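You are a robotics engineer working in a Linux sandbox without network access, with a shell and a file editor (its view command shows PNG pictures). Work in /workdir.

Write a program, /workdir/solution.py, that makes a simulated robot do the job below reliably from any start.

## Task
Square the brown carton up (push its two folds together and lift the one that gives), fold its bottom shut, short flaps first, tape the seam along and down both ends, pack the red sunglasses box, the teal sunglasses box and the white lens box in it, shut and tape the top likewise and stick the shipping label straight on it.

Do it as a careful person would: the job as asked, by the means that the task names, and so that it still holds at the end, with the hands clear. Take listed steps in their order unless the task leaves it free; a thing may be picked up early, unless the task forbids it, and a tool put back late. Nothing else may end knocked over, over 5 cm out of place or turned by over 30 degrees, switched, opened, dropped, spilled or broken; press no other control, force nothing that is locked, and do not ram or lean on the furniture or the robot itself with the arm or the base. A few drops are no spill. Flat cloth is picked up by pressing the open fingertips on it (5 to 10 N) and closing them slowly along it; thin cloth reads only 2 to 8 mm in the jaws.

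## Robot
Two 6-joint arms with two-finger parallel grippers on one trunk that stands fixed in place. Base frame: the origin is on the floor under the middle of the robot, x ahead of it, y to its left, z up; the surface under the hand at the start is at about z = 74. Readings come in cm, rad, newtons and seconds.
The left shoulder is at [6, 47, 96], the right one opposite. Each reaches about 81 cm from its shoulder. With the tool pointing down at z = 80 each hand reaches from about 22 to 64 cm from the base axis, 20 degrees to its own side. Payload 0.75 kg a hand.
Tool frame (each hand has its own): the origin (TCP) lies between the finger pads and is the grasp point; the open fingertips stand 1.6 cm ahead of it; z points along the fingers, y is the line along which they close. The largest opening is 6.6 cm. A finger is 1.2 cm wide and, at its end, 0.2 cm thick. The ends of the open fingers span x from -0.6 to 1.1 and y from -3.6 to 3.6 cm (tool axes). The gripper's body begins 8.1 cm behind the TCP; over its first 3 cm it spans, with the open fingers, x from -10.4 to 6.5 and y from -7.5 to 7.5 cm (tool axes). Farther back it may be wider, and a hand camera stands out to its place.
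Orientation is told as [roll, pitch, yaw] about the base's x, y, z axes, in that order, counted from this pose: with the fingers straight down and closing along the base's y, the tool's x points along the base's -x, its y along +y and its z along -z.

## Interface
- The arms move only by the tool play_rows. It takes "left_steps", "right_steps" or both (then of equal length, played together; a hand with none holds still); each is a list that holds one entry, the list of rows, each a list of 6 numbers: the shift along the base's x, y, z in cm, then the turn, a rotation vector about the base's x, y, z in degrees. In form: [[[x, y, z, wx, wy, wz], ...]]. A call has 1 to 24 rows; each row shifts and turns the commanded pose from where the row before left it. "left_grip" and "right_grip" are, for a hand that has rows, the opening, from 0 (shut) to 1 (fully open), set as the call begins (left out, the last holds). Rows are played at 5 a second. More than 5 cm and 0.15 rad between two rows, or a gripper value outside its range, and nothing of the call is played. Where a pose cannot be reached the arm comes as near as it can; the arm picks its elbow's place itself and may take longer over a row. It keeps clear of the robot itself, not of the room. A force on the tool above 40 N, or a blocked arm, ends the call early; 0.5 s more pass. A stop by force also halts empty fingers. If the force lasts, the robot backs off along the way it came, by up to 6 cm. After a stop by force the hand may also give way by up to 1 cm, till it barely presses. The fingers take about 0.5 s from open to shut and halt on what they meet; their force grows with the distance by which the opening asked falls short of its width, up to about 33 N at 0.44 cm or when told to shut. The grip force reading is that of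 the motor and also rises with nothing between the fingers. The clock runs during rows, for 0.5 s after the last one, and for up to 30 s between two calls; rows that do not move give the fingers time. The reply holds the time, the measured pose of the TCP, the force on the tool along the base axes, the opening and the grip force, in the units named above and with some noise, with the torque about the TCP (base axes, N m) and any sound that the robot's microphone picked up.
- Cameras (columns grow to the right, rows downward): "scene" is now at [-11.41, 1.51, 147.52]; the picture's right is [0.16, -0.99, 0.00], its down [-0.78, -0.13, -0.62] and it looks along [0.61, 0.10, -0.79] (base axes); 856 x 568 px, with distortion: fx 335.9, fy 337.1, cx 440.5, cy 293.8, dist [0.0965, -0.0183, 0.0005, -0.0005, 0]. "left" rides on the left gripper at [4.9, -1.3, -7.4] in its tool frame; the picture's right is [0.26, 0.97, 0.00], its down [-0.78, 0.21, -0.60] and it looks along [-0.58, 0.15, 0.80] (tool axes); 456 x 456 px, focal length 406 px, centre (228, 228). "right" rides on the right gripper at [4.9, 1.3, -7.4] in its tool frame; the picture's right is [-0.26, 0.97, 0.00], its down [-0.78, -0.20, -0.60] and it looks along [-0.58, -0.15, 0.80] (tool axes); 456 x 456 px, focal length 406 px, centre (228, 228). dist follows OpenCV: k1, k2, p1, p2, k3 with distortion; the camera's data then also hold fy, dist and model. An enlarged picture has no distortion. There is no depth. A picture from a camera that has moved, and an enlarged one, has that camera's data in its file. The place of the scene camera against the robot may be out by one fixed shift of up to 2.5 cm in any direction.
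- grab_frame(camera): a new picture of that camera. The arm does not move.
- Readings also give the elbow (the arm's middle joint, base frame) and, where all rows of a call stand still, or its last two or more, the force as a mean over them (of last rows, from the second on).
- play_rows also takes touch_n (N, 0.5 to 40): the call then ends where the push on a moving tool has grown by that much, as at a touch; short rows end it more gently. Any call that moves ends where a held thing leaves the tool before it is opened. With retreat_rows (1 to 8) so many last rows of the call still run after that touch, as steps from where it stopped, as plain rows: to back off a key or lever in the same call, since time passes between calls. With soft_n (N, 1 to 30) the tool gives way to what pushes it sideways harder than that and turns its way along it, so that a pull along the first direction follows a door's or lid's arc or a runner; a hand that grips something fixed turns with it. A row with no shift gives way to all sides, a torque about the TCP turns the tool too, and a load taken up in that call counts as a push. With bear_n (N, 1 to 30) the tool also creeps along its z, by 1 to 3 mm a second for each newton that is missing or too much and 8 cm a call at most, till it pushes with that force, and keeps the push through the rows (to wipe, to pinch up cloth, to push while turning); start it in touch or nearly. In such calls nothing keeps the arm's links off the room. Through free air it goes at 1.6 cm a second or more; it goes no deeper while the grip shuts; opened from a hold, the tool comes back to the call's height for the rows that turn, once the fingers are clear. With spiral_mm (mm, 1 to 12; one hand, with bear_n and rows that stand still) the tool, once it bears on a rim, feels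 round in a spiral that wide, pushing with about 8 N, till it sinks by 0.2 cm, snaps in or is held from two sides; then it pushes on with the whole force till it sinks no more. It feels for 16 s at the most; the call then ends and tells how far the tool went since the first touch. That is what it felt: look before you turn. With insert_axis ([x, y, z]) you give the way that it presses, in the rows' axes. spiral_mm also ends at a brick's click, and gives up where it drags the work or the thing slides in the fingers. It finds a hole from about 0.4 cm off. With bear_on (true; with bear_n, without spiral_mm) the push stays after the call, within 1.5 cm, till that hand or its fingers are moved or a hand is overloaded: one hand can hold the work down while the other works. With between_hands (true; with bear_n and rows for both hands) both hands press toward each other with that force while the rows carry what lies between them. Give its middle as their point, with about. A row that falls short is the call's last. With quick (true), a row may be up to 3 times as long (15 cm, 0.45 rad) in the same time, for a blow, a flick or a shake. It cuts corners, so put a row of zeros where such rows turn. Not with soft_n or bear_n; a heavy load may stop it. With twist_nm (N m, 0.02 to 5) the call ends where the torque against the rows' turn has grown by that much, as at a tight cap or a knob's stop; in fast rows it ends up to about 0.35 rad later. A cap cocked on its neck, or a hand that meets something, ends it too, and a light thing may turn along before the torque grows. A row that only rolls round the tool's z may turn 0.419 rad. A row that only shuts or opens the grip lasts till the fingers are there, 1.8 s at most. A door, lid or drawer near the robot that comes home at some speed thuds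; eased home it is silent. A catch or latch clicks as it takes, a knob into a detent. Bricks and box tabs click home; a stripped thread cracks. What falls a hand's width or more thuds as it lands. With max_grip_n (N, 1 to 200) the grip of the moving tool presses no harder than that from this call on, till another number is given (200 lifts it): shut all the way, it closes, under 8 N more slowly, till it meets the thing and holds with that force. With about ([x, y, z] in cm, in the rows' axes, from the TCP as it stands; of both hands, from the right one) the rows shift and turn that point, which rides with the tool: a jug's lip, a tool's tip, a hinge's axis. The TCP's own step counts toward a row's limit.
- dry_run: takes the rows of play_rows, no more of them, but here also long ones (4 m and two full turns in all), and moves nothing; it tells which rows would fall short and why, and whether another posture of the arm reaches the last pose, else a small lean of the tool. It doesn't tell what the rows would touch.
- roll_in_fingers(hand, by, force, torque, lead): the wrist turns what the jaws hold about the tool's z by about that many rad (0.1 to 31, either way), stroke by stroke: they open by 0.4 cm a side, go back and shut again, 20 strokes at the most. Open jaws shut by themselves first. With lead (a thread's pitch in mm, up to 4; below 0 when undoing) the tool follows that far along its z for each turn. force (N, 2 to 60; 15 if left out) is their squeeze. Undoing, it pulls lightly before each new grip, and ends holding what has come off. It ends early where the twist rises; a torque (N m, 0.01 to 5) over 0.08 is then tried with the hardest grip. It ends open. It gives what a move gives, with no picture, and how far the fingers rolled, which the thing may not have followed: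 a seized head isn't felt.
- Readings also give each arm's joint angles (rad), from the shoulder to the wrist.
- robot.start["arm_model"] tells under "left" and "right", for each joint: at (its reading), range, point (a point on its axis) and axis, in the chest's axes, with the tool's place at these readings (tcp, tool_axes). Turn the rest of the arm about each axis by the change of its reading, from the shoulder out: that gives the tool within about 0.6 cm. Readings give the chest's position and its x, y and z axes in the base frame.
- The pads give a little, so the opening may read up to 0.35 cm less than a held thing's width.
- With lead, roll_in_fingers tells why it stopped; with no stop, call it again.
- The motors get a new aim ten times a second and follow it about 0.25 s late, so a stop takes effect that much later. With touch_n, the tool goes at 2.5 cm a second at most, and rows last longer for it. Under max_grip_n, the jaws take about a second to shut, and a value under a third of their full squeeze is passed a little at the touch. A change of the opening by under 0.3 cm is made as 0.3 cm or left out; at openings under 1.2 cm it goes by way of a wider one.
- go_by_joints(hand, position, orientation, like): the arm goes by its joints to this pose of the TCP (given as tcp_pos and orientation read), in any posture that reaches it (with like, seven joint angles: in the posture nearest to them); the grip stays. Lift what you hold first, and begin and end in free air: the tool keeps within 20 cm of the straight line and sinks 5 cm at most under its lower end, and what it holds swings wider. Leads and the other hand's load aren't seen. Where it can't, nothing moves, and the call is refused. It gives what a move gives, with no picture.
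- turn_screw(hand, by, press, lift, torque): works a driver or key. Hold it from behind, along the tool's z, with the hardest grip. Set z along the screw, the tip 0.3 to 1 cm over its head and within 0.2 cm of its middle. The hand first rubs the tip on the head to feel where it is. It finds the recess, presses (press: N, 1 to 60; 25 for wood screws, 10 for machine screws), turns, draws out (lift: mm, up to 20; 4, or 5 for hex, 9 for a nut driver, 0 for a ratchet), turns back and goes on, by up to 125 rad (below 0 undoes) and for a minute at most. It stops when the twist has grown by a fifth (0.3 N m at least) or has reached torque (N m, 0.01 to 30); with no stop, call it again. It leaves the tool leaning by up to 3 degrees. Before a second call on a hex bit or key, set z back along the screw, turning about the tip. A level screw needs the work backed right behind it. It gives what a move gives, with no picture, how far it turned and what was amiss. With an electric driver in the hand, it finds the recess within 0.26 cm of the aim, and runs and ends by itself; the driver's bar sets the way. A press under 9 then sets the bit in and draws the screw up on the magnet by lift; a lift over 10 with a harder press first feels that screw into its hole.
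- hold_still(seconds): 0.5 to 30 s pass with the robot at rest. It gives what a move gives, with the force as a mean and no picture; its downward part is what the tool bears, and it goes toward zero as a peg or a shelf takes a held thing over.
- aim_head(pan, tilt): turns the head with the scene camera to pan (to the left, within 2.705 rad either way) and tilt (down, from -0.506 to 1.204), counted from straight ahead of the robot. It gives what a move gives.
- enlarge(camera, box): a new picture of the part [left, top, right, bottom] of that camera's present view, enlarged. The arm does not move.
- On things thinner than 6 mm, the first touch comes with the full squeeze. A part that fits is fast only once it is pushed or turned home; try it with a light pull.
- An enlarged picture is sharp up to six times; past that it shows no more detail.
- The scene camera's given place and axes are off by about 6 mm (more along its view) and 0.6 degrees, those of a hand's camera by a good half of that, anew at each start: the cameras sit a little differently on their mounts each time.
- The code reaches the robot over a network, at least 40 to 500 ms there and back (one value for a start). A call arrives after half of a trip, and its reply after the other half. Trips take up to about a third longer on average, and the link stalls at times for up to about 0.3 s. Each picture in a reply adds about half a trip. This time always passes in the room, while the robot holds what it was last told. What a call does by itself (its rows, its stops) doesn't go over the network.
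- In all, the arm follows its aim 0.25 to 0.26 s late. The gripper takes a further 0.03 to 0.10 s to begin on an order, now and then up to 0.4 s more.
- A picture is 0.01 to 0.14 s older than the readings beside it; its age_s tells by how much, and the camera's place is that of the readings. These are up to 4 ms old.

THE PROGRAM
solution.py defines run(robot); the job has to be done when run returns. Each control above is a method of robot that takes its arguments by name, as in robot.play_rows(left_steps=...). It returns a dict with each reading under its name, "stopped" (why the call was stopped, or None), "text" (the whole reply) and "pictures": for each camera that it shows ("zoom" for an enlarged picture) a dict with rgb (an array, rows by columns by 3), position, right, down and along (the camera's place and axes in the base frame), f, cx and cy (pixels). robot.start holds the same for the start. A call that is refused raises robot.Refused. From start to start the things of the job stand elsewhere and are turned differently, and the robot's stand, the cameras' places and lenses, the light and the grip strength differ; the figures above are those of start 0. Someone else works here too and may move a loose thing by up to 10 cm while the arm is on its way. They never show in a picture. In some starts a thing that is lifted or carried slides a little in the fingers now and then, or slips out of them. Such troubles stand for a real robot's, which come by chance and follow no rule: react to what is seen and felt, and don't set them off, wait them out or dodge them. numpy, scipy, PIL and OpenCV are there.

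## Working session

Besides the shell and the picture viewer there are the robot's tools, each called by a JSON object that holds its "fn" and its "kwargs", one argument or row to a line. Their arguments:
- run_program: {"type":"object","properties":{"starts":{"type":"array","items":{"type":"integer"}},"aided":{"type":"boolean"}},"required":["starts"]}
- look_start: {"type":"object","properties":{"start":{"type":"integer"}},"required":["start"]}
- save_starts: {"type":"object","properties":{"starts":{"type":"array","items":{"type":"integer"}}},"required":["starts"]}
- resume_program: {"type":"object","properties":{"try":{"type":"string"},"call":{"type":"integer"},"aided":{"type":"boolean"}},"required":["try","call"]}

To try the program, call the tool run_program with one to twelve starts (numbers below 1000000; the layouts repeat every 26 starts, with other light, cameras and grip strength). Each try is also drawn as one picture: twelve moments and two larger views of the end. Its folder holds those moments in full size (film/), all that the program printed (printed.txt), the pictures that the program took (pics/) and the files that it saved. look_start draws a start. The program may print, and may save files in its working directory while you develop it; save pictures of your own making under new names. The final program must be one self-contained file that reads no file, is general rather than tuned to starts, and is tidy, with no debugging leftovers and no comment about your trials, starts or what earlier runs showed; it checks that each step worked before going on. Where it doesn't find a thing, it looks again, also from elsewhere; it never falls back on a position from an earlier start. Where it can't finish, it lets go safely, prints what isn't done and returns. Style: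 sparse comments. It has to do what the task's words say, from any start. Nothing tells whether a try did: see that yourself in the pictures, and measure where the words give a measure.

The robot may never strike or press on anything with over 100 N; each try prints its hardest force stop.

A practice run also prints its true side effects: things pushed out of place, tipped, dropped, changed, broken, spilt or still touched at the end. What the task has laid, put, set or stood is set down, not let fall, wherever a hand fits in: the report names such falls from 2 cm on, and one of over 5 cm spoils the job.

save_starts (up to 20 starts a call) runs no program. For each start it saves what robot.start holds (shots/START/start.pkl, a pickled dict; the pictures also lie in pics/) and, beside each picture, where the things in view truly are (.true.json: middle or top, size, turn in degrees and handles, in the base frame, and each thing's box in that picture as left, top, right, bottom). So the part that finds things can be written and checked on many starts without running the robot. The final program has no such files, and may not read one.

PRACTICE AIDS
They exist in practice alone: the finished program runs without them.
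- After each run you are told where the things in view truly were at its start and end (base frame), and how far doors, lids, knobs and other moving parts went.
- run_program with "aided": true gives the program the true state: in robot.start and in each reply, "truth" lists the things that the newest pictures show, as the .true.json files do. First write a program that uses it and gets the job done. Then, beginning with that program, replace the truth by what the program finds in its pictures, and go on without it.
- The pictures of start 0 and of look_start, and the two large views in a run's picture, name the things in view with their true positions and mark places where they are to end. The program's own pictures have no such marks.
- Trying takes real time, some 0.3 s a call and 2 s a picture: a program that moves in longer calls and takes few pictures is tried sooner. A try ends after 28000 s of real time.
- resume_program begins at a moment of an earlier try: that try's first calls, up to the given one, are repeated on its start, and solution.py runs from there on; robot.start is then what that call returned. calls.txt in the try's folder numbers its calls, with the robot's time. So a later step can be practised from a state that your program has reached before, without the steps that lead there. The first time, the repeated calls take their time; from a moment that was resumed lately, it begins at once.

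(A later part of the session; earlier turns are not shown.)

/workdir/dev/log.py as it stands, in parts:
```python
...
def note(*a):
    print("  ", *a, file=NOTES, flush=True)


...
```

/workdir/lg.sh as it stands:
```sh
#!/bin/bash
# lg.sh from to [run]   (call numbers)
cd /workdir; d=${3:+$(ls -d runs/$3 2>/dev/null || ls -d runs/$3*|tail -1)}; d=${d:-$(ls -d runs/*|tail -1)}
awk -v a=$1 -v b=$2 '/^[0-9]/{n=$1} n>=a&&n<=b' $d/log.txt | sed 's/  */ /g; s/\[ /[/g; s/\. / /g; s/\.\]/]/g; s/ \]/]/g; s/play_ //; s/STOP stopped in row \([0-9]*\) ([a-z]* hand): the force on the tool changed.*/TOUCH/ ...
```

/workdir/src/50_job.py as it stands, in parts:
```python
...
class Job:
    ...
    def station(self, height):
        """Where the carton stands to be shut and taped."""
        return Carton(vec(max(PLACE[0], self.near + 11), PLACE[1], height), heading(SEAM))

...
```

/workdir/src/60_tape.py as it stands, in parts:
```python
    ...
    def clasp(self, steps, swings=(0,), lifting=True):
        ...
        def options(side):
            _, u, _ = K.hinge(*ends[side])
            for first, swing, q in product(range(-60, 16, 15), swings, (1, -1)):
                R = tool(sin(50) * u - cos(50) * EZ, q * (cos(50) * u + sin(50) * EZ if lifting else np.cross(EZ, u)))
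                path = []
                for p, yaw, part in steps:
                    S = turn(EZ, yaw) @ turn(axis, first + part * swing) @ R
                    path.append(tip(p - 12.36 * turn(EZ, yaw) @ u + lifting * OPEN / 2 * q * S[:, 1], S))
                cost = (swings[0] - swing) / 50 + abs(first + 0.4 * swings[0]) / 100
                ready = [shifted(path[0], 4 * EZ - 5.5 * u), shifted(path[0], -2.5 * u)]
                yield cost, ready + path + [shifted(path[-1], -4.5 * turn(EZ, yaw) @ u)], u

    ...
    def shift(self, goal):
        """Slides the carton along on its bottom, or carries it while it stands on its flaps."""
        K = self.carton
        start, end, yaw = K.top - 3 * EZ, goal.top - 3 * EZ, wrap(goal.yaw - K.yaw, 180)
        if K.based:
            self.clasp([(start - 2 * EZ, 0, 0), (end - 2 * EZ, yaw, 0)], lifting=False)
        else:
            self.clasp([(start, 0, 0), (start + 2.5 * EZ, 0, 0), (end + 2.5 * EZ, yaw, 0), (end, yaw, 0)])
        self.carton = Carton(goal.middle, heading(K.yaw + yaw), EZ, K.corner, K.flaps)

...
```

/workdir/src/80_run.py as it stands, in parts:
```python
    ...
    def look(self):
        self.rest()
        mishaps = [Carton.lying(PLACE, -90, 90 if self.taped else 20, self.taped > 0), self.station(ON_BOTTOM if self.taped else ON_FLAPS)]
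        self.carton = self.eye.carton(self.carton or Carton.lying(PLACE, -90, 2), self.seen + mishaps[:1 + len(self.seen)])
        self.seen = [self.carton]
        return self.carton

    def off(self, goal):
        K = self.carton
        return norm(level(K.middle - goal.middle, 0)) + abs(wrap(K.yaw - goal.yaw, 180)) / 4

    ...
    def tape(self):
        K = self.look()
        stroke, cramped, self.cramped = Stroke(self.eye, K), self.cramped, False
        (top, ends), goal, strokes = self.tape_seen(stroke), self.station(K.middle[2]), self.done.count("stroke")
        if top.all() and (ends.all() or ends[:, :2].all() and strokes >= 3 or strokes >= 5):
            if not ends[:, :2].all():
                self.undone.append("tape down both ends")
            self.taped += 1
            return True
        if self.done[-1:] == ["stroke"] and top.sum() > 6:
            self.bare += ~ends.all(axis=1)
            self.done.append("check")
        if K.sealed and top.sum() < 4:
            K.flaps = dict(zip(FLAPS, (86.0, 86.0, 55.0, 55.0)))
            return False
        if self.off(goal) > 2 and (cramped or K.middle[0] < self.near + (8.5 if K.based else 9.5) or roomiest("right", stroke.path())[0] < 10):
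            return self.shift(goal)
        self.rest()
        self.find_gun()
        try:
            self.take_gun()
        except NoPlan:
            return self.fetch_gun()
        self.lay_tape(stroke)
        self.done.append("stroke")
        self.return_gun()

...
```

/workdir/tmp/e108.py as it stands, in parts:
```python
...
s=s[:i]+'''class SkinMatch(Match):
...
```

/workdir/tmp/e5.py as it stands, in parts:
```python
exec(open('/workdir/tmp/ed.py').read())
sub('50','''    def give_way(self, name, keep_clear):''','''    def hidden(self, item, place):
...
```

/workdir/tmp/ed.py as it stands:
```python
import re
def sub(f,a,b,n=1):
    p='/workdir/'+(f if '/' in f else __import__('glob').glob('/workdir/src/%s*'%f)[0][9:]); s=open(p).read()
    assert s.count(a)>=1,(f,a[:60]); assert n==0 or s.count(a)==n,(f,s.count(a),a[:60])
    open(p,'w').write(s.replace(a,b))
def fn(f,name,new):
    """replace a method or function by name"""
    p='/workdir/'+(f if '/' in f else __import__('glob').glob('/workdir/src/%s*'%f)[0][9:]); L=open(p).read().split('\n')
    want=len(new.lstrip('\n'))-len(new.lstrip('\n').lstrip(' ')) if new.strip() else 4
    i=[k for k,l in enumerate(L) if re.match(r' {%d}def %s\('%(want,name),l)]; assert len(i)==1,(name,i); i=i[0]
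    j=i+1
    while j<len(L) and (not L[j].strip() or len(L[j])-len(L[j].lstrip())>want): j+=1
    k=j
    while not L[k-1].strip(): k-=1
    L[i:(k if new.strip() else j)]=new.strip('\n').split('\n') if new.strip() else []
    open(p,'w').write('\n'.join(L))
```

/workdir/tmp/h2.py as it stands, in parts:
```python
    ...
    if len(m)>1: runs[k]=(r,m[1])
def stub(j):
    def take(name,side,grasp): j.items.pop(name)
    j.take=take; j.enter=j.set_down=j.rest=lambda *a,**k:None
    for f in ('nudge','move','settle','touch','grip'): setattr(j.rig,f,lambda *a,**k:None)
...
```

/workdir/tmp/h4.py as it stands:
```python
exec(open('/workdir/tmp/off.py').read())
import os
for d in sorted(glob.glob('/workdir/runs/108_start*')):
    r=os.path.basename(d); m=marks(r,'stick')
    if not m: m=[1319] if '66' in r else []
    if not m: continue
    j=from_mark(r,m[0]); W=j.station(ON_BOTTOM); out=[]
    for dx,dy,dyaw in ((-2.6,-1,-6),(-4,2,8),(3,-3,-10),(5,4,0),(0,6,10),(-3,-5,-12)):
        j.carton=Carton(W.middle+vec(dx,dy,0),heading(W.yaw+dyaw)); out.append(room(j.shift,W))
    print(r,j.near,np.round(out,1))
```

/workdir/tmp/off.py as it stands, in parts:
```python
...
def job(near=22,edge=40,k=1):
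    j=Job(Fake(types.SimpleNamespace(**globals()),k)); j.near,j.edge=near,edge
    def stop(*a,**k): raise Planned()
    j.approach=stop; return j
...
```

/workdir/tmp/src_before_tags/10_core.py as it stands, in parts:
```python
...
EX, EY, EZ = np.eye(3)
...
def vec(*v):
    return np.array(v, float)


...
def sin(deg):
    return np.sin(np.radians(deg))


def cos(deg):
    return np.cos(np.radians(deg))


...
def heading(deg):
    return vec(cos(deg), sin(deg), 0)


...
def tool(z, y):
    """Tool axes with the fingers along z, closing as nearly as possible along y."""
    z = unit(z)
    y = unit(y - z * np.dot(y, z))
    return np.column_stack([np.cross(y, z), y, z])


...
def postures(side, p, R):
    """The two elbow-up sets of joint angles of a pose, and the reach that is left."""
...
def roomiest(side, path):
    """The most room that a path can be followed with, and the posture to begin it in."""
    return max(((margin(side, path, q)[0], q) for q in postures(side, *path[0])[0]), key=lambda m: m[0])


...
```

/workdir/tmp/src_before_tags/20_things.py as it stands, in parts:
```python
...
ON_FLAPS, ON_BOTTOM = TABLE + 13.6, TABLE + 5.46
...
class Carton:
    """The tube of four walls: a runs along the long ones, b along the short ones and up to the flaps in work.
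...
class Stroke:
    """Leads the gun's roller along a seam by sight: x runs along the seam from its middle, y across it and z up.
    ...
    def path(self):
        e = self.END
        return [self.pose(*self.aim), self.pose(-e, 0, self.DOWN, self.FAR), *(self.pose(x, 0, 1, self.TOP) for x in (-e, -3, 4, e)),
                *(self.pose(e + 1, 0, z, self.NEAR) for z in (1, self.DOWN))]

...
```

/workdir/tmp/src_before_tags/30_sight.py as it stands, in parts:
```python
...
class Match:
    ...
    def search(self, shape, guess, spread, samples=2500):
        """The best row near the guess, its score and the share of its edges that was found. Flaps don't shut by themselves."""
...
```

```bash
cd /workdir && cat > tmp/e6.py <<'EOF'
exec(open('/workdir/tmp/ed.py').read())
sub('60','''            for first, swing, q in product(range(-60, 16, 15), swings, (1, -1)):
                R = tool(sin(50) * u - cos(50) * EZ, q * (cos(50) * u + sin(50) * EZ if lifting else np.cross(EZ, u)))''','''            for first, swing, lean, q in product(range(-60, 16, 15), swings, (50,) if lifting else (35, 28, 22), (1, -1)):
                R = tool(sin(lean) * u - cos(lean) * EZ, q * (cos(lean) * u + sin(lean) * EZ if lifting else np.cross(EZ, u)))''')
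sub('60',"abs(first + 0.4 * swings[0]) / 100","abs(first + 0.4 * swings[0]) / 100 + (50 - lean) / 50")
sub('60',"[(start - 2 * EZ, 0, 0), (end - 2 * EZ, yaw, 0)]","[(start, 0, 0), (end, yaw, 0)]")
EOF
python3 tmp/e6.py; python3 tmp/h4.py
```

```text
108_start60 24.5 [2.  1.4 2.  2.  2.  2. ]
108_start61 20.75 [2.  1.4 2.  2.  2.  2. ]
108_start63 26.25 [2.  1.4 2.  2.  2.  2. ]
108_start65 20.75 [2.  1.4 2.  2.  2.  2. ]
108_start66 30.0 [2. 2. 2. 2. 2. 2.]
108_start67 20.0 [2.  1.4 2.  2.  2.  2. ]
108_start68 21.25 [2.  1.4 2.  2.  2.  2. ]
108_start69 24.75 [2.  1.4 2.  2.  2.  2. ]
108_start70 25.0 [2.  1.4 2.  2.  2.  2. ]
108_start71 25.5 [2.  1.4 2.  2.  2.  2. ]
```

```bash
cd /workdir && sed -n 100,187p src/60_tape.py; sed -n 160,250p src/20_things.py
```

```text
        return held

    def hold_seam(self, stroke):
        """Presses both long flaps shut with the left fingers, near the end that is taped last."""
        rig, (way, across, _) = self.rig, stroke.axes.T
        gun = np.vstack([rig.balls("right", stroke.pose(x, 0, 1, stroke.TOP), 2.2) for x in (-13, -7, -2)])
        options = []
        for lean, q, x in product((20, 30, 40, 50), (1, -1), (7, 8.5, 10)):
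            R = tool(-cos(lean) * EZ - sin(lean) * way, q * across)
            options.append((lean / 60 + (x - 7) / 6, [tip(stroke.place(x, 0, z), R) for z in (9, 3, 0)]))
        hold = self.plan("left", options, self.around("carton"), OPEN, [gun])
        self.enter("left", hold, OPEN)
        rig.move({"left": hold[1]}, speed=5)
        rig.move({"left": shifted(hold[2], 0.5 * EZ)}, speed=3, gaps={"left": 4.0})
        rig.move({"left": shifted(hold[2], -2.2 * EZ)}, speed=3, gaps={"left": 3.0})
        if rig.tip("left")[2] > stroke.origin[2] + 1.5:
            raise Trouble("the long flaps don't go down")

    def keep_track(self):
        """Follows the carton, whose flaps are shut now, if it has given way to a hand."""
        K = self.carton
        K.flaps = dict.fromkeys(FLAPS, 90.0)
        q = self.eye.carton_moved(K, 0.7)
        if q:
            self.carton = Carton(level(q, K.middle[2]), heading(q[2]), EZ, K.corner, K.flaps)
        return self.carton

    def beside(self, stroke):
        """The left hand's way to hold the carton down beside the seam."""
        rig, (way, across, _) = self.rig, stroke.axes.T
        gun = np.vstack([rig.balls("right", pose) for pose in stroke.path()[3:]])
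        options = []
        for lean, aside, q, x in product((20, 30, 40, 50), range(-30, 31, 15), (1, -1), (-3, 0, 3, 6)):
            R = tool(-cos(lean) * EZ + sin(lean) * across + sin(aside) * way, q * way)
            options.append((lean / 80 + abs(aside) / 60, [tip(stroke.place(x, -6.3, z), R) for z in (6.5, 0)]))
        return self.plan("left", options, self.around("carton"), 4.0, [gun])

    def lay_tape(self, stroke):
        """Rolls up one end, along the seam and down the other end. Weak jaws give way early, so they lean on the ends further."""
        rig, end = self.rig, stroke.END
        weakness = np.clip(33 - rig.state["right_gripper_force"], 0, 6)
        more = np.minimum(weakness * vec(0.16, 0.04) + 0.6 * self.bare, (2.7, 1.4))
        self.hold_seam(stroke)
        stroke.lay_on(self.keep_track())
        beside = self.beside(stroke)
        path = stroke.path()
        self.enter("right", [shifted(path[0], vec(-10, -14, 0))] + path)
        rig.move({"right": path[0]}, speed=10)
        stroke.look()
        stroke.step(0, -6)
        stroke.go(-end - 2, stroke.DOWN, stroke.steepest())
        stroke.wall(1, more[0], -0.2, 1.2, 2.2, 3.2)
        stroke.follow(self.keep_track())
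        stroke.go(-10.6, 2.3, stroke.TOP)
        for x in (-10.8, -10.8, -11.3, -8, -5.5, -3):
            stroke.along(x)
        rig.move({"left": [shifted(rig.aim["left"], 4 * EZ), shifted(rig.aim["left"], 8 * EZ + 2 * stroke.axes[:, 0])]}, speed=6)
        self.enter("left", beside, 4.0)
        rig.move({"left": shifted(beside[1], -1.4 * EZ)}, speed=4)
        stroke.follow(self.keep_track())
        for x in (-3, 0, 3, 6, 9, 11, 11.5):
            stroke.along(x)
        stroke.step(0, 4.5)
        stroke.go(end + 1.8, 2, stroke.NEAR)
        stroke.go(end + 1.5, -2, stroke.NEAR)
        stroke.wall(-1, more[1], -1, -4)
        stroke.wall(-1, 0.4, stroke.DOWN - 1)
        stroke.step(2.5, 0)
        stroke.step(0, 4)
        stroke.step(0, 10.5, 46)
        self.eye.show("taped", stroke.origin, 20)
        rig.nudge("left", 6 * EZ, speed=6)
        self.rest("left")
        rig.move({"right": [stroke.pose(x, 0, 9, rise) for x, rise in ((8, 52), (0, 70), (-12, 90))]}, speed=10, turning=20)

    def tape_seen(self, stroke):
        """Where there is tape: along the seam, down the far end and down the near end."""
        way, across, _ = stroke.axes.T
        view, end, depths = self.eye.zoom(stroke.origin, 20), Carton.LONG + Carton.BOARD, (1.4, 3.1, 5)
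        top = self.eye.tape_on_top(view, [stroke.place(x, 0, 0) for x in range(-11, 12, 2)], across)
        ends = np.zeros((2, 3), bool)
        if top.sum() > 6:
            ends[1] = self.eye.tape_on_wall(view, [stroke.place(end, 0, -z) for z in depths], across)
            view = self.peek("right", stroke.place(-end, 0, -2), unit(EZ - way), 24)
            ends[0] = self.eye.tape_on_wall(view, [stroke.place(-end, 0, -z) for z in depths], across)
        note("tape", top.astype(int), *ends.astype(int))
        return top, ends

class Stroke:
    """Leads the gun's roller along a seam by sight: x runs along the seam from its middle, y across it and z up.

    The rise is the gun's angle to the table. On the top it stands right over its roller; at the ends it gives in the jaws like a spring."""
    END = Carton.LONG + Carton.BOARD + ROLLER_RADIUS
    FAR, TOP, NEAR, DOWN = 100, 80, 30, -5.8

    def __init__(self, eye, carton):
        self.eye, self.rig = eye, eye.rig
        self.hold, self.aim = GUN_HOLD, vec(-self.END - 3, 0, 5, self.FAR)
        self.lay_on(carton)

    def lay_on(self, carton):
        way = carton.a * np.sign(carton.a @ heading(SEAM))
        self.origin, self.axes = carton.top, np.column_stack([way, np.cross(EZ, way), EZ])

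    def place(self, x, y, z):
        return self.origin + self.axes @ (x, y, z)

    def pose(self, x, y, z, rise, pry=0.0):
        middle, axes = gun_in_hand([*self.hold[:3], pry])
        R = self.axes @ np.array([[-cos(rise), -sin(rise), 0], [0, 0, 1], [-sin(rise), cos(rise), 0]]) @ axes.T
        return self.place(x, y, z) - R @ (middle + axes @ ROLLER), R

    def path(self):
        e = self.END
        return [self.pose(*self.aim), self.pose(-e, 0, self.DOWN, self.FAR), *(self.pose(x, 0, 1, self.TOP) for x in (-e, -3, 4, e)),
                *(self.pose(e + 1, 0, z, self.NEAR) for z in (1, self.DOWN))]

    def steepest(self):
        """The greatest rise that the arm reaches at the far end; there the roller meets the wall near the end of its tape."""
        places = (-self.END - 2, 0, self.DOWN + 2), (1 - self.END, 0, 3)
        return next((r for r in range(114, self.FAR, -2) if all(postures("right", *self.pose(*p, r))[1] > 0.6 for p in places)), self.FAR)

    @property
    def at(self):
        (p, R), (middle, axes) = self.rig.pose("right"), gun_in_hand(self.hold)
        return (p + R @ (middle + axes @ ROLLER) - self.origin) @ self.axes

    def look(self):
        before = self.at
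        self.hold = self.eye.gun_held(self.hold)
        self.aim[:3] += self.at - before

    def follow(self, carton):
        before = self.at
        self.lay_on(carton)
        self.aim[0] += self.at[0] - before[0]

    def step(self, dx, dz, rise=None):
        """Shifts the roller and steers it back onto the seam."""
        x, y, z, last = self.aim
        self.aim = vec(x + dx, np.clip(y - np.clip(0.6 * self.at[1], -0.6, 0.6), -2, 2), z + dz, rise or last)
        pose = self.pose(*self.aim, self.hold[3])
        if postures("right", *pose)[1] < -1:
            raise NoWay("the seam runs out of reach")
        self.rig.move({"right": pose}, speed=3.5, turning=12)
        if rise:
            self.look()

    def go(self, x, z, rise=None):
        for gain in (1, 0.8, 0.7, 0.7):
            self.step(gain * (x - self.at[0]), gain * (z - self.at[2]), rise)
            if norm((self.at - (x, 0, z)) / (1, 1, 1.4)) < 0.6:
                return

    def along(self, x):
        """Rolls on the top with a part of the arm's weight."""
        self.step(np.clip(x - self.at[0], -1, 4), self.at[2] + 0.5 - self.aim[2], self.TOP)
        if self.at[2] < -1.5:
            raise Trouble("the roller has left the top")

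    def wall(self, way, more, *heights):
        """Leans on the end wall that lies this way until the jaws begin to give, and some more; then rolls to each height, or until it tops the wall."""
        rig, free = self.rig, self.rig.gap("right")
        for _ in range(14):
            if rig.gap("right") < free + 0.09 and abs(self.at[0]) > self.END - 1.8:
                self.step(0.5 * way, 0)
        if more:
            self.step(more * way, 0)
        x = self.at[0]
        note("press", round(more, 2), round(rig.gap("right") - free, 2), rig.state["right_gripper_force"])
        self.eye.show("wall", self)
        for z in heights:
            up = np.sign(z - self.at[2])
            for _ in range(12):
                if up * (z - self.at[2]) > 0.2 and (self.at[2] < 1.2 or rig.gap("right") > free + 0.03):
                    inward = max(0.5 * way * (x - self.at[0]), 0 if up < 0 else -2)
                    self.step(way * inward, up * np.clip(0.7 * abs(z - self.at[2]), 0.6, 1.5))
```

```bash
cd /workdir && for d in runs/108_start*; do awk -v d=${d#runs/108_start} '/WALL/{w[++n]=$0} /^ *tape \[/{if(n){s=""; for(i=2;i<=n;i++){x=w[i]; sub(/.*aim/,"",x); sub(/rise.*/,"",x); s=s x}; gsub(/  */," ",s); t=$0; sub(/.*1\] \[1 1 1\]/,"",t); print d, t, s; n=0}}' $d/notes.txt; done | sed 's/\[ /[/g; s/ 30\. \]/]/g; s/free//g;s/true//g' | cut -c1-200
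```

```text
60   [9.66 -0.45 -0.91]  [11.06 0.08 -3.56]  [11.67 0.12 -4.08] [9.63 -0.41 -2.7]  [10.68 -0.02 -4.36]  [11.79 0.05 -4.93] 
60   [10.48 -1. -0.05]  [11.58 -0.09 -3.07]  [12.21 0.13 -3.51] [10.5 -0.62 -2.88]  [11.06 -0.05 -4.7 ]  [12.06 -0.25 -6.39] 
61   [9.57 -0.71 1.51]  [11.68 -0.01 -1.67]  [12.72 0.61 -2.15] [9.33 -0.67 -2.44]  [11.22 -0.03 -4.38]  [12.53 0.3 -5.21] 
61   [10.18 -1.36 1.16]  [11.73 0.04 -2.55]  [12.41 0.27 -2.52] [10.11 -1.05 -2.01]  [11.28 -0.01 -4.44]  [12.4 0.02 -4.77] 
62  [1 1 0]  [9.87 -0.36 -0.66]  [11.25 0.07 -3.43]  [11.76 0.42 -3.74] [9.92 -0.35 -3.13]  [10.77 -0.02 -4.52]  [11.8 0.33 -5.05] 
62   [9.38 -0.49 -1.]  [10.64 0.04 -3.36]  [11.57 0.44 -3.46] [9.31 -0.28 -3.35]  [10.27 -0.03 -4.39]  [12.06 0.48 -3.97] 
63   [10.26 -0.58 -0.31]  [11.67 0.06 -3.31]  [12.69 0.28 -4.23] [10. -0.67 -1.88]  [11.34 -0.01 -4.43]  [12.87 0.32 -5.03] 
63   [10.22 -1. -0.33]  [11.65 -0.06 -3.22]  [12.72 0.04 -4.09] [10.11 -0.57 -2.83]  [11.34 0.04 -4.74]  [13.21 0.7 -6.03] 
65   [9.93 -0.22 -1.25]  [11.53 -0. -3.99]  [12.31 0.23 -4.63] [10.04 -0.03 -2.37]  [11.17 -0.04 -4.49]  [12.44 0.44 -3.93] 
65   [10. -1.3 -0.89]  [11.49 -0.06 -3.69]  [12.18 -0.08 -3.86] [9.65 -0.85 -3.06]  [11.34 -0.04 -4.57]  [11.34 -0.04 -4.57] 
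66  [1 1 0]  [9.73 -0.7 -0.09]  [11.64 -0.04 -3.46]  [12.66 0.37 -3.98] [9.82 -0.69 -2.45]  [11.06 -0.05 -4.9 ]  [12.39 0.15 -5.99] 
66  [1 1 0]  [9.94 -0.73 0.37]  [11.4 -0.04 -2.96]  [12.24 0.27 -3.65] [10.05 -0.75 -2.2]  [10.77 -0.03 -4.45]  [11.92 0.09 -5.22] 
66   [9.36 -0.69 0.37]  [10.61 0.05 -3.07]  [11.12 0.19 -3.19] [9.2 -0.54 -1.63]  [10.05 0.09 -4.53]  [10.95 0.12 -5.15] 
67   [9.73 -0.92 0.42]  [11.38 0.01 -2.83]  [11.99 0.33 -2.68] [9.61 -0.84 -2.11]  [10.99 0.01 -4.36]  [11.49 -0.04 -4.78] 
67   [10.1 -1.5 0.33]  [11.8 -0.14 -3.23]  [12.41 0.14 -3.42] [10.19 -1.07 -2.58]  [11.25 -0.06 -4.55]  [12.2 0.11 -4.89] 
68   [10.17 -0.34 0.57]  [11.78 0.07 -2.46]  [12.97 0.37 -3.32] [9.9 -0.3 -2.11]  [11.53 0.01 -4.71]  [12.91 0.31 -5.64] 
68   [10.79 -0.48 0.15]  [12.09 -0.02 -3.29]  [12.85 0.06 -3.74] [10.11 -0.16 -2.37]  [11.62 0.16 -5.36]  [12.6 0.15 -5.91] 
69   [10.35 -0.24 -0.48]  [11.98 0.08 -3.53]  [12.82 0.47 -4.07] [10.22 -0.28 -1.93]  [11.4 -0.01 -4.47]  [12.73 0.31 -5.4 ] 
69   [10.32 -1.12 -0.14]  [11.89 -0.06 -3.09]  [12.76 0.03 -3.47] [10.2 -0.64 -2.84]  [11.56 -0.01 -4.72]  [11.56 -0.01 -4.72] 
70   [10.12 -0.55 0.53]  [11.74 0.04 -1.93]  [12.89 0.29 -2.21] [9.91 -0.65 -2.74]  [11.56 -0.02 -4.68]  [12.36 -0.08 -5.49] 
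70   [9.99 -1.05 -0.01]  [11.63 -0.16 -2.84]  [12.54 -0. -2.57] [9.7 -0.5 -2.89]  [11.48 -0.07 -4.66]  [11.48 -0.07 -4.66] 
70   [10.43 -1.01 0.18]  [11.81 -0.06 -2.65]  [12.49 0.01 -2.55] [10.45 -0.59 -2.91]  [11.4 -0.05 -4.59]  [11.4 -0.05 -4.59] 
71  [0 0 0] 
71   [9.52 -0.14 -0.54]  [11.7 -0.19 -2.88]  [15.66 -2.51 -3.06] [9.61 -0.26 -2.7]  [11.19 -0.06 -4.16]  [11.19 -0.06 -4.16] 
71   [10. -1.43 0.13]  [11.86 0. -2.8 ]  [12.3 0.14 -2.96] [10.17 -0.93 -2.77]  [11.2 -0.03 -5. ]  [12.07 0.09 -5.4 ] 
```

```bash
cd /workdir && grep -h "^ *tape \[" runs/108_start70/notes.txt; awk '/MARK tape/{c++} c>=1&&c<=3' runs/108_start71/notes.txt | sed 's/  */ /g' | cut -c1-140 | grep -v "plan\|carton 0" | head -70
```

```text
   tape [0 0 0 0 0 0 0 0 0 0 0 0] [0 0 0] [0 0 0]
   tape [1 1 1 1 1 1 1 1 1 1 1 1] [1 1 1] [1 1 1]
   tape [0 0 0 0 0 0 0 0 0 0 0 0] [0 0 0] [0 0 0]
   tape [1 1 1 1 1 1 1 1 1 1 1 0] [1 1 1] [1 1 1]
   tape [1 1 1 1 1 1 1 1 1 1 1 1] [1 1 1] [1 1 1]
 MARK tape 347 t=776
 LOOK 350 z88 [ 35.8 -12.1 -44.7 89.5 85.7 88.1 52.1 55. ] | truth None None {}
 tape [0 0 0 0 0 0 0 0 0 0 0 0] [0 0 0] [0 0 0]
 gun [ 52.8 -54.79 76.9 ] 26.7 0 0 [(115, 0.7), (42, 0.25), (14, 0.15), (28, 0.22), (56, 0.48)]
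 reach [-0.31 0.13 -0.13]
 gap gun 2.18
 moved? brown [-0.32 -0.43 -0.8 ] 100 100
 held [-1.11 -0.59 2.13 3.24] 0.6587013533709399
 held [-0.83 -0.51 0.55 -0.26] 0.6551435184973621
 held [-0.39 0.26 4.17 23.87] 0.5867612132105345
 held [-0.88 -0.71 0.74 1.75] 0.7431304299340391
 held [-0.72 -0.61 -0.17 -0.18] 0.6124468012043801
 press 0.02 0.1 33.2
 held [-0.28 -0.84 0.37 0.33] 0.5957624142676895
 WALL 393 aim [ -9.98 -0.95 -1.8 114. ] free [-12.13 0.02 -4.85] true [-12.44 0.09 -4.54] rise 112 axis [-0.01 1. 0.03]
 moved? brown [-0.09 -0.53 -0.54] 88 86
 held [-0.9 -0.46 -0.06 -0.3 ] 0.7549231823470604
 held [-0.98 -0.57 0.57 0.14] 0.7625648510905333
 held [-1.44 -0.37 0.31 1.23] 0.7181176286786036
 held [-0.97 -0.52 0.28 0.25] 0.7511344476185811
 held [-1.24 -0.35 -0.5 0.49] 0.7334867572953799
 held [-1.01 -0.51 -0.12 -0.06] 0.7400291910875294
 held [-0.47 -0.9 1.02 -1.14] 0.6459766191146695
 held [-0.68 -0.65 0.05 -0.38] 0.7328300601982013
 moved? brown [-0.35 -0.43 -0.89] 106 108
 held [-0.84 -0.48 -0.39 -0.18] 0.734191991826977
 held [-0.87 -0.6 0.32 0.19] 0.6993118534687416
 held [-1.36 -0.22 -0.89 0.73] 0.6778427112617132
 held [-1.48 -0.22 -0.67 1.19] 0.618290093628863
 held [-1.35 -0.46 0.65 0.7 ] 0.6347626656656008
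 held [-1.93 -0.08 -0.11 1.83] 0.6558745489266773
 held [-1.38 -0.32 -0.07 1.4 ] 0.6894095702543798
 held [-1.27 -0.46 0.17 0.47] 0.7545506905394874
 TROUBLE 442 the seam runs out of reach
 MARK tape 457 t=963
 LOOK 460 z88 [ 35.4 -12.3 -45.2 89.5 90. 90. 90. 90. ] | truth None None {}
 tape [1 1 1 1 1 1 1 1 1 1 1 1] [1 1 1] [0 0 0]
 pair 2.0
 moved? brown [-0.01 0.02 -0.07] 113 114
 show clasp 3 482
 MARK tape 483 t=1001
 LOOK 486 z88 [ 37. -13.6 -31.1 89.5 90. 90. 90. 90. ] | truth None None {}
 tape [1 1 1 1 1 1 1 1 1 1 1 1] [1 1 1] [0 0 0]
 gun [ 52.03 -56.9 76.9 ] 38.2 0 0 [(122, 0.74), (45, 0.27), (14, 0.15), (28, 0.22), (55, 0.47)]
 reach [-0.36 0.18 -0.03]
 gap gun 2.18
 moved? brown [-0.35 -0.74 2.41] 91 76
 held [-0.77 -0.48 -7.17 2.61] 0.6749396471006104
 held [-0.89 -0.72 -5.74 2.61] 0.5372595097704876
 held [-0.46 -0.3 -8.27 0.02] 0.6090470007544388
 held [-1.43 -1.2 -1.96 -1.5 ] 0.49623781520668636
 held [ 0.5 -0.53 -7.76 3.94] 0.48065073214286036
 press 0.0 0.11 32.8
 held [-1.3 -1.3 -1.98 2.3 ] 0.5284951351248887
 WALL 538 aim [-10.62 -1.02 -3.33 114. ] free [-12.54 0.12 -6.65] true [-12.54 0.12 -6.65] rise 114 axis [0.01 1. 0.04]
 moved? brown [ 0.13 -0.07 -0.35] 83 82
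 held [-0.63 -0. -7.27 0.61] 0.5894266213861347
 held [-0.49 -0.01 -7.26 -0.4 ] 0.6143213321898124
 held [-0.88 -0.07 -7.26 0.49] 0.5925657778044467
 held [-1.57 -0.04 -7.94 1.66] 0.5588914486219155
 held [-3.72 -0.76 -4.61 4.12] 0.5069889369717995
 held [-1.43 -0.15 -6.68 0.57] 0.5640786186225485
 held [-1.12 -0.04 -7.68 0.62] 0.5891718714060433
 held [-1.53 0.12 -8.43 0.05] 0.5448751420175175
 moved? brown [ 0.12 -0.12 -1.5 ] 106 107
 held [-1.98 -0.1 -7.17 2.19] 0.5344001330648742
 held [-0.89 -0. -8.34 1.36] 0.5734463440606855
 held [-0.3 -0.95 -4.59 7.57] 0.47718100417233694
 held [-2.67 -0.9 -4.11 7.14] 0.5111535550232276
 held [-1.58 0.04 -7.7 3.65] 0.5344143896608078
```

```bash
cd /workdir && W=130 ./lg.sh 424 446 108_start71; python3 tmp/pp.py 3 530 108.71:432 108.71:438 108.71:442 108.71:460 108.71:486 108.71:538
```

```text
424 enlar {camera: scene} 
425 R d[0.2 -0.4 0] tip[40.1 -12.2 113.2] F[0 2 8] g2.2 
426 enlar {camera: scene} 
427 R d[-2.3 1.9 0] tip[38.2 -10.5 113.2] F[1 1 2] g2.2 
428 enlar {camera: scene} 
429 R d[-2.4 2.5 0] tip[35.7 -8.4 113.3] F[-2 -3 1] g2.2 
430 enlar {camera: scene} 
431 R d[-2.6 2.1 0.1] tip[33 -6.2 113.3] F[-0 -4 1] g2.2 
432 enlar {camera: scene} 
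433 R d[-2 2.1 0] tip[31.1 -4 113.4] F[-0 -4 -1] g2.2 
434 enlar {camera: scene} 
435 R d[-1.3 1.7 0] tip[29.8 -2.3 113.3] F[0 -4 -0] g2.2 
436 enlar {camera: scene} 
437 R d[-0.6 0 -0] tip[29 -2 112.8] F[0 -0 2] g2.2 
438 enlar {camera: scene} 
439 R d[0.1 0.2 4.5] tip[29.2 -1.8 116.9] F[-2 -5 -8] g2.2 
440 R d[-10.9 9.7 -7.7] tip[18.8 7.4 109.4] F[2 -6 -6] g2.2 
441 R d[-2.7 2.4 -1.9] tip[16.2 9.9 107.6] F[1 -4 -4] g2.2 
442 enlar {camera: scene} 
443 {left_grip: 0.92} L d[0 0 -0] tip[39.2 -5.9 95.4] F[4 -3 14] g6.0 
444 R d[0.5 -2.9 6.6] tip[16.5 8 111.8] F[1 1 -7] g2.2 
445 R d[29 -18.3 5.8] tip[45.8 -10.4 117.8] F[3 7 0] g2.2 
446 R d[13.2 -23.1 -7.1] tip[59 -34.3 110.6] F[6 2 -1] g2.2 
```

```bash
cd /workdir && cat > tmp/h6.py <<'EOF'
exec(open('/workdir/tmp/off.py').read())
import os,re
o=[]
for d in sorted(glob.glob('/workdir/runs/10[58]_start*')):
    r=os.path.basename(d); tag=None; L=open(d+'/notes.txt').read().split('MARK ')
    for seg in L:
        if seg.startswith('tape') and 'gap gun' in seg:
            m=re.search(r'LOOK \d+ z(\d+) \[(.*?)\]',seg); v=[float(x) for x in m[2].split()]
            K=Carton(vec(v[0],v[1],ON_FLAPS if m[1]=='88' else ON_BOTTOM),heading(v[2])); j=job(); s=Stroke(j.eye,K); P=s.path()
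            o.append((round(roomiest('right',P)[0]),[round(postures('right',*p)[1],1) for p in (P[1],P[-2],P[-1])],r[2:3]+r[9:],m[1],v[:3],'TROUBLE' in seg and seg.split('TROUBLE')[1][:30]))
for x in sorted(o,key=lambda x:min(x[1][1:]))[:14]: print(*x)
print(len(o), sorted(x[0] for x in o))
EOF
python3 tmp/h6.py; grep -n "^PLACE\|SEAM =" src/*.py
```

```text
10 [16.1, 1.4, 3.1] 861 88 [35.5, -12.6, -45.7] False
12 [15.4, 1.6, 3.3] 871 88 [35.8, -12.1, -44.7]  442 the seam runs out of reac
19 [15.9, 2.3, 4.1] 525 88 [35.9, -13.4, -45.5]  455 the seam runs out of reac
19 [13.8, 2.3, 4.0] 863 88 [38.3, -13.0, -45.5] False
24 [16.0, 2.8, 4.6] 542 88 [35.5, -13.7, -45.0]  601 stopped in row 17 (right 
14 [18.0, 2.9, 3.7] 525 79 [38.4, -12.7, -47.2]  1223 the seam runs out of rea
25 [15.8, 2.9, 4.7] 868 88 [36.2, -14.1, -45.7] False
25 [14.2, 3.0, 4.7] 526 88 [36.3, -12.2, -42.6] False
26 [15.2, 3.3, 5.1] 527 88 [35.8, -13.3, -43.6] False
27 [12.3, 3.5, 5.3] 866 88 [39.6, -13.4, -44.3] False
16 [19.4, 3.6, 4.4] 861 79 [37.0, -13.6, -47.3] False
27 [14.0, 3.7, 5.5] 545 88 [35.9, -12.3, -41.4] False
27 [15.0, 3.7, 5.5] 870 88 [35.5, -13.1, -42.6] False
17 [18.7, 3.8, 4.6] 871 79 [36.7, -12.6, -45.3] False
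57 [10, 12, 13, 14, 16, 17, 18, 19, 19, 19, 21, 21, 22, 24, 24, 25, 25, 26, 26, 26, 26, 26, 27, 27, 27, 27, 28, 29, 29, 29, 29, 30, 30, 30, 31, 31, 31, 31, 31, 31, 32, 32, 32, 32, 32, 33, 33, 33, 34, 34, 34, 35, 35, 36, 36, 36, 37]
src/20_things.py:8:PLACE, SEAM = vec(38.5, -15.8, 0), 142.0
```

```bash
cd /workdir && cat > tmp/e7.py <<'EOF'
exec(open('/workdir/tmp/ed.py').read())
sub('80','''        if self.off(goal) > 2 and (cramped or K.middle[0] < self.near + (8.5 if K.based else 9.5) or roomiest("right", stroke.path())[0] < 10):
''','''        cramped |= roomiest("right", stroke.path())[0] < 10 or postures("right", *stroke.path()[-2])[1] < 2.5
        if self.off(goal) > 2 and (cramped or K.middle[0] < self.near + (8.5 if K.based else 9.5)):
''')
EOF
python3 tmp/e7.py; cat > dev/slide.py <<'EOF'


_tape = Job.tape


def tape(self):
    if self.taped == 1 and "slid" not in self.done:
        self.done.append("slid")
        K, W = self.look(), self.station(ON_BOTTOM)
        goal = Carton(W.middle + vec(2.5, 3, 0), heading(W.yaw - 9))
        note("SLIDE to", goal.middle, goal.yaw)
        self.shift(goal)
        K = self.look()
        note("SLIDE to", W.middle, W.yaw)
        self.shift(W)
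        return False
    return _tape(self)


Job.tape = tape
EOF
export OMP_NUM_THREADS=1; (timeout 560 python3 tmp/h2.py 0 0,1,2 > tmp/h2a.txt 2>&1 &); timeout 560 python3 tmp/h2.py 1 0,1,2 > tmp/h2b.txt 2>&1; sleep 10; cat tmp/h2a.txt tmp/h2b.txt | wc -l; cat tmp/h2a.txt tmp/h2b.txt | grep -v -E "P \[0\] [trw ]*(drag )?\| R[12]\.. T[12]\.. W[01]\.. " | cut -c1-200
```

```text
16
Traceback (most recent call last):
  File "/workdir/tmp/h2.py", line 30, in <module>
    if j.make_room(goal): out+=[n[1][0]+('' if n[5] else '~') for n in N if n[0]=='park']; continue
       ~~~~~~~~~~~^^^^^^
  File "<string>", line 1666, in make_room
  File "<string>", line 1569, in park
  File "<string>", line 1526, in hidden
TypeError: 'NoneType' object is not subscriptable
Traceback (most recent call last):
  File "/workdir/tmp/h2.py", line 30, in <module>
    if j.make_room(goal): out+=[n[1][0]+('' if n[5] else '~') for n in N if n[0]=='park']; continue
       ~~~~~~~~~~~^^^^^^
  File "<string>", line 1666, in make_room
  File "<string>", line 1569, in park
  File "<string>", line 1526, in hidden
TypeError: 'NoneType' object is not subscriptable
```

```bash
cd /workdir && sed -i 's/^def stub(j):/def stub(j):\n    j.eye.frame={"position":vec(-11.4,0,147.5)}/' tmp/h2.py; export OMP_NUM_THREADS=1; (timeout 560 python3 tmp/h2.py 0 0,1,2 > tmp/h2a.txt 2>&1 &); timeout 560 python3 tmp/h2.py 1 0,1,2 > tmp/h2b.txt 2>&1; sleep 25; cat tmp/h2a.txt tmp/h2b.txt | wc -l; cat tmp/h2a.txt tmp/h2b.txt | grep -v -E "P \[0\] [trw ]*(drag )?\| R[12]\.. T[12]\.. W[01]\.. " | cut -c1-200; cat tmp/h2a.txt tmp/h2b.txt | awk '$2==0' | cut -c1-70
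```

```text
78
10 1 edge 36 near 26 P [0] r drag | R2.0 T1.9 y y y y FAIL loop {'red': ([41.0, 11.0], 25), 'teal': ([36.0, 25.0], -15), 'white': ([66.0, 2.0], 33)} 3s
12 0 edge 30 near 25 P [0] w t r~ r drag | R2.0 T2.0 W1.3 8s
1 2 edge 40 near 26 P [0] t r w~ drag | R2.0 T1.9 W1.3 9s
5 1 edge 46 near 30 P [0] drag | R2.0 T1.6 y y y y FAIL loop {'red': ([40.0, 42.0], 0), 'teal': ([50.0, 28.0], 23), 'white': ([68.0, 7.0], 37)} 2s
5 2 edge 46 near 30 P [0] drag | R2.0 T1.6 y y y y FAIL loop {'red': ([40.0, 42.0], 0), 'teal': ([41.0, 28.0], 40), 'white': ([69.0, 6.0], 38)} 2s
9 2 edge 40 near 21 P [0] r w~ w drag | R2.0 T2.0 W1.3 9s
19 0 edge 40 near 26 P [2] r w drag | R1.6 T2.0 W1.3 7s
19 2 edge 40 near 26 P [1] r w~ w drag | R2.0 T1.1 W1.7 9s
21 0 edge 36 near 30 P [1] t w r~ r drag | R2.0 T0.8 W1.7 8s
21 1 edge 36 near 30 P [1] t w r~ r drag | R2.0 T0.8 W1.7 8s
21 2 edge 36 near 30 P [1] t w r~ r drag | R2.0 T0.8 W1.7 8s
0 0 edge 50 near 25 P [0] t r w drag | R2.0 T2.0 W1.3 6s
2 0 edge 36 near 26 P [0] r w drag | R2.0 T1.9 W1.4 4s
4 0 edge 31 near 22 P [0] t w drag | R2.0 T2.0 W1.3 4s
6 0 edge 46 near 20 P [0] w drag | R2.0 T2.0 W1.3 3s
8 0 edge 31 near 24 P [0] r t w drag | R2.0 T2.0 W1.3 5s
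10 0 edge 36 near 26 P [0] r w drag | R2.0 T1.9 W1.4 4s
12 0 edge 30 near 25 P [0] w t r~ r drag | R2.0 T2.0 W1.3 8s
14 0 edge 46 near 30 P [0] r drag | R2.0 T1.6 W0.9 2s
16 0 edge 26 near 21 P [0] t r w drag | R2.0 T2.0 W1.3 5s
18 0 edge 50 near 25 P [0] t r w drag | R2.0 T2.0 W1.3 6s
20 0 edge 41 near 26 P [0] r drag | R2.0 T1.9 W1.4 2s
22 0 edge 35 near 20 P [0] r w drag | R2.0 T2.0 W1.3 4s
24 0 edge 35 near 21 P [0] t r w drag | R2.0 T2.0 W1.3 6s
1 0 edge 40 near 26 P [0] t r w drag | R2.0 T1.9 W1.3 6s
3 0 edge 35 near 20 P [0] t r w drag | R2.0 T2.0 W1.3 6s
5 0 edge 46 near 30 P [0] w drag | R2.0 T1.6 W0.9 2s
7 0 edge 45 near 25 P [0] w drag | R2.0 T2.0 W1.3 2s
9 0 edge 40 near 21 P [0] r w drag | R2.0 T2.0 W1.3 4s
11 0 edge 35 near 26 P [0] t w r drag | R2.0 T1.9 W1.4 6s
13 0 edge 30 near 21 P [0] t w r drag | R2.0 T2.0 W1.3 6s
15 0 edge 50 near 20 P [0] t w r drag | R2.0 T2.0 W1.3 7s
17 0 edge 46 near 25 P [0] t r w drag | R2.0 T2.0 W1.3 6s
19 0 edge 40 near 26 P [2] r w drag | R1.6 T2.0 W1.3 7s
21 0 edge 36 near 30 P [1] t w r~ r drag | R2.0 T0.8 W1.7 8s
23 0 edge 40 near 26 P [0] t w r drag | R2.0 T1.9 W1.4 7s
25 0 edge 45 near 25 P [0] r w drag | R2.0 T2.0 W1.3 5s
```

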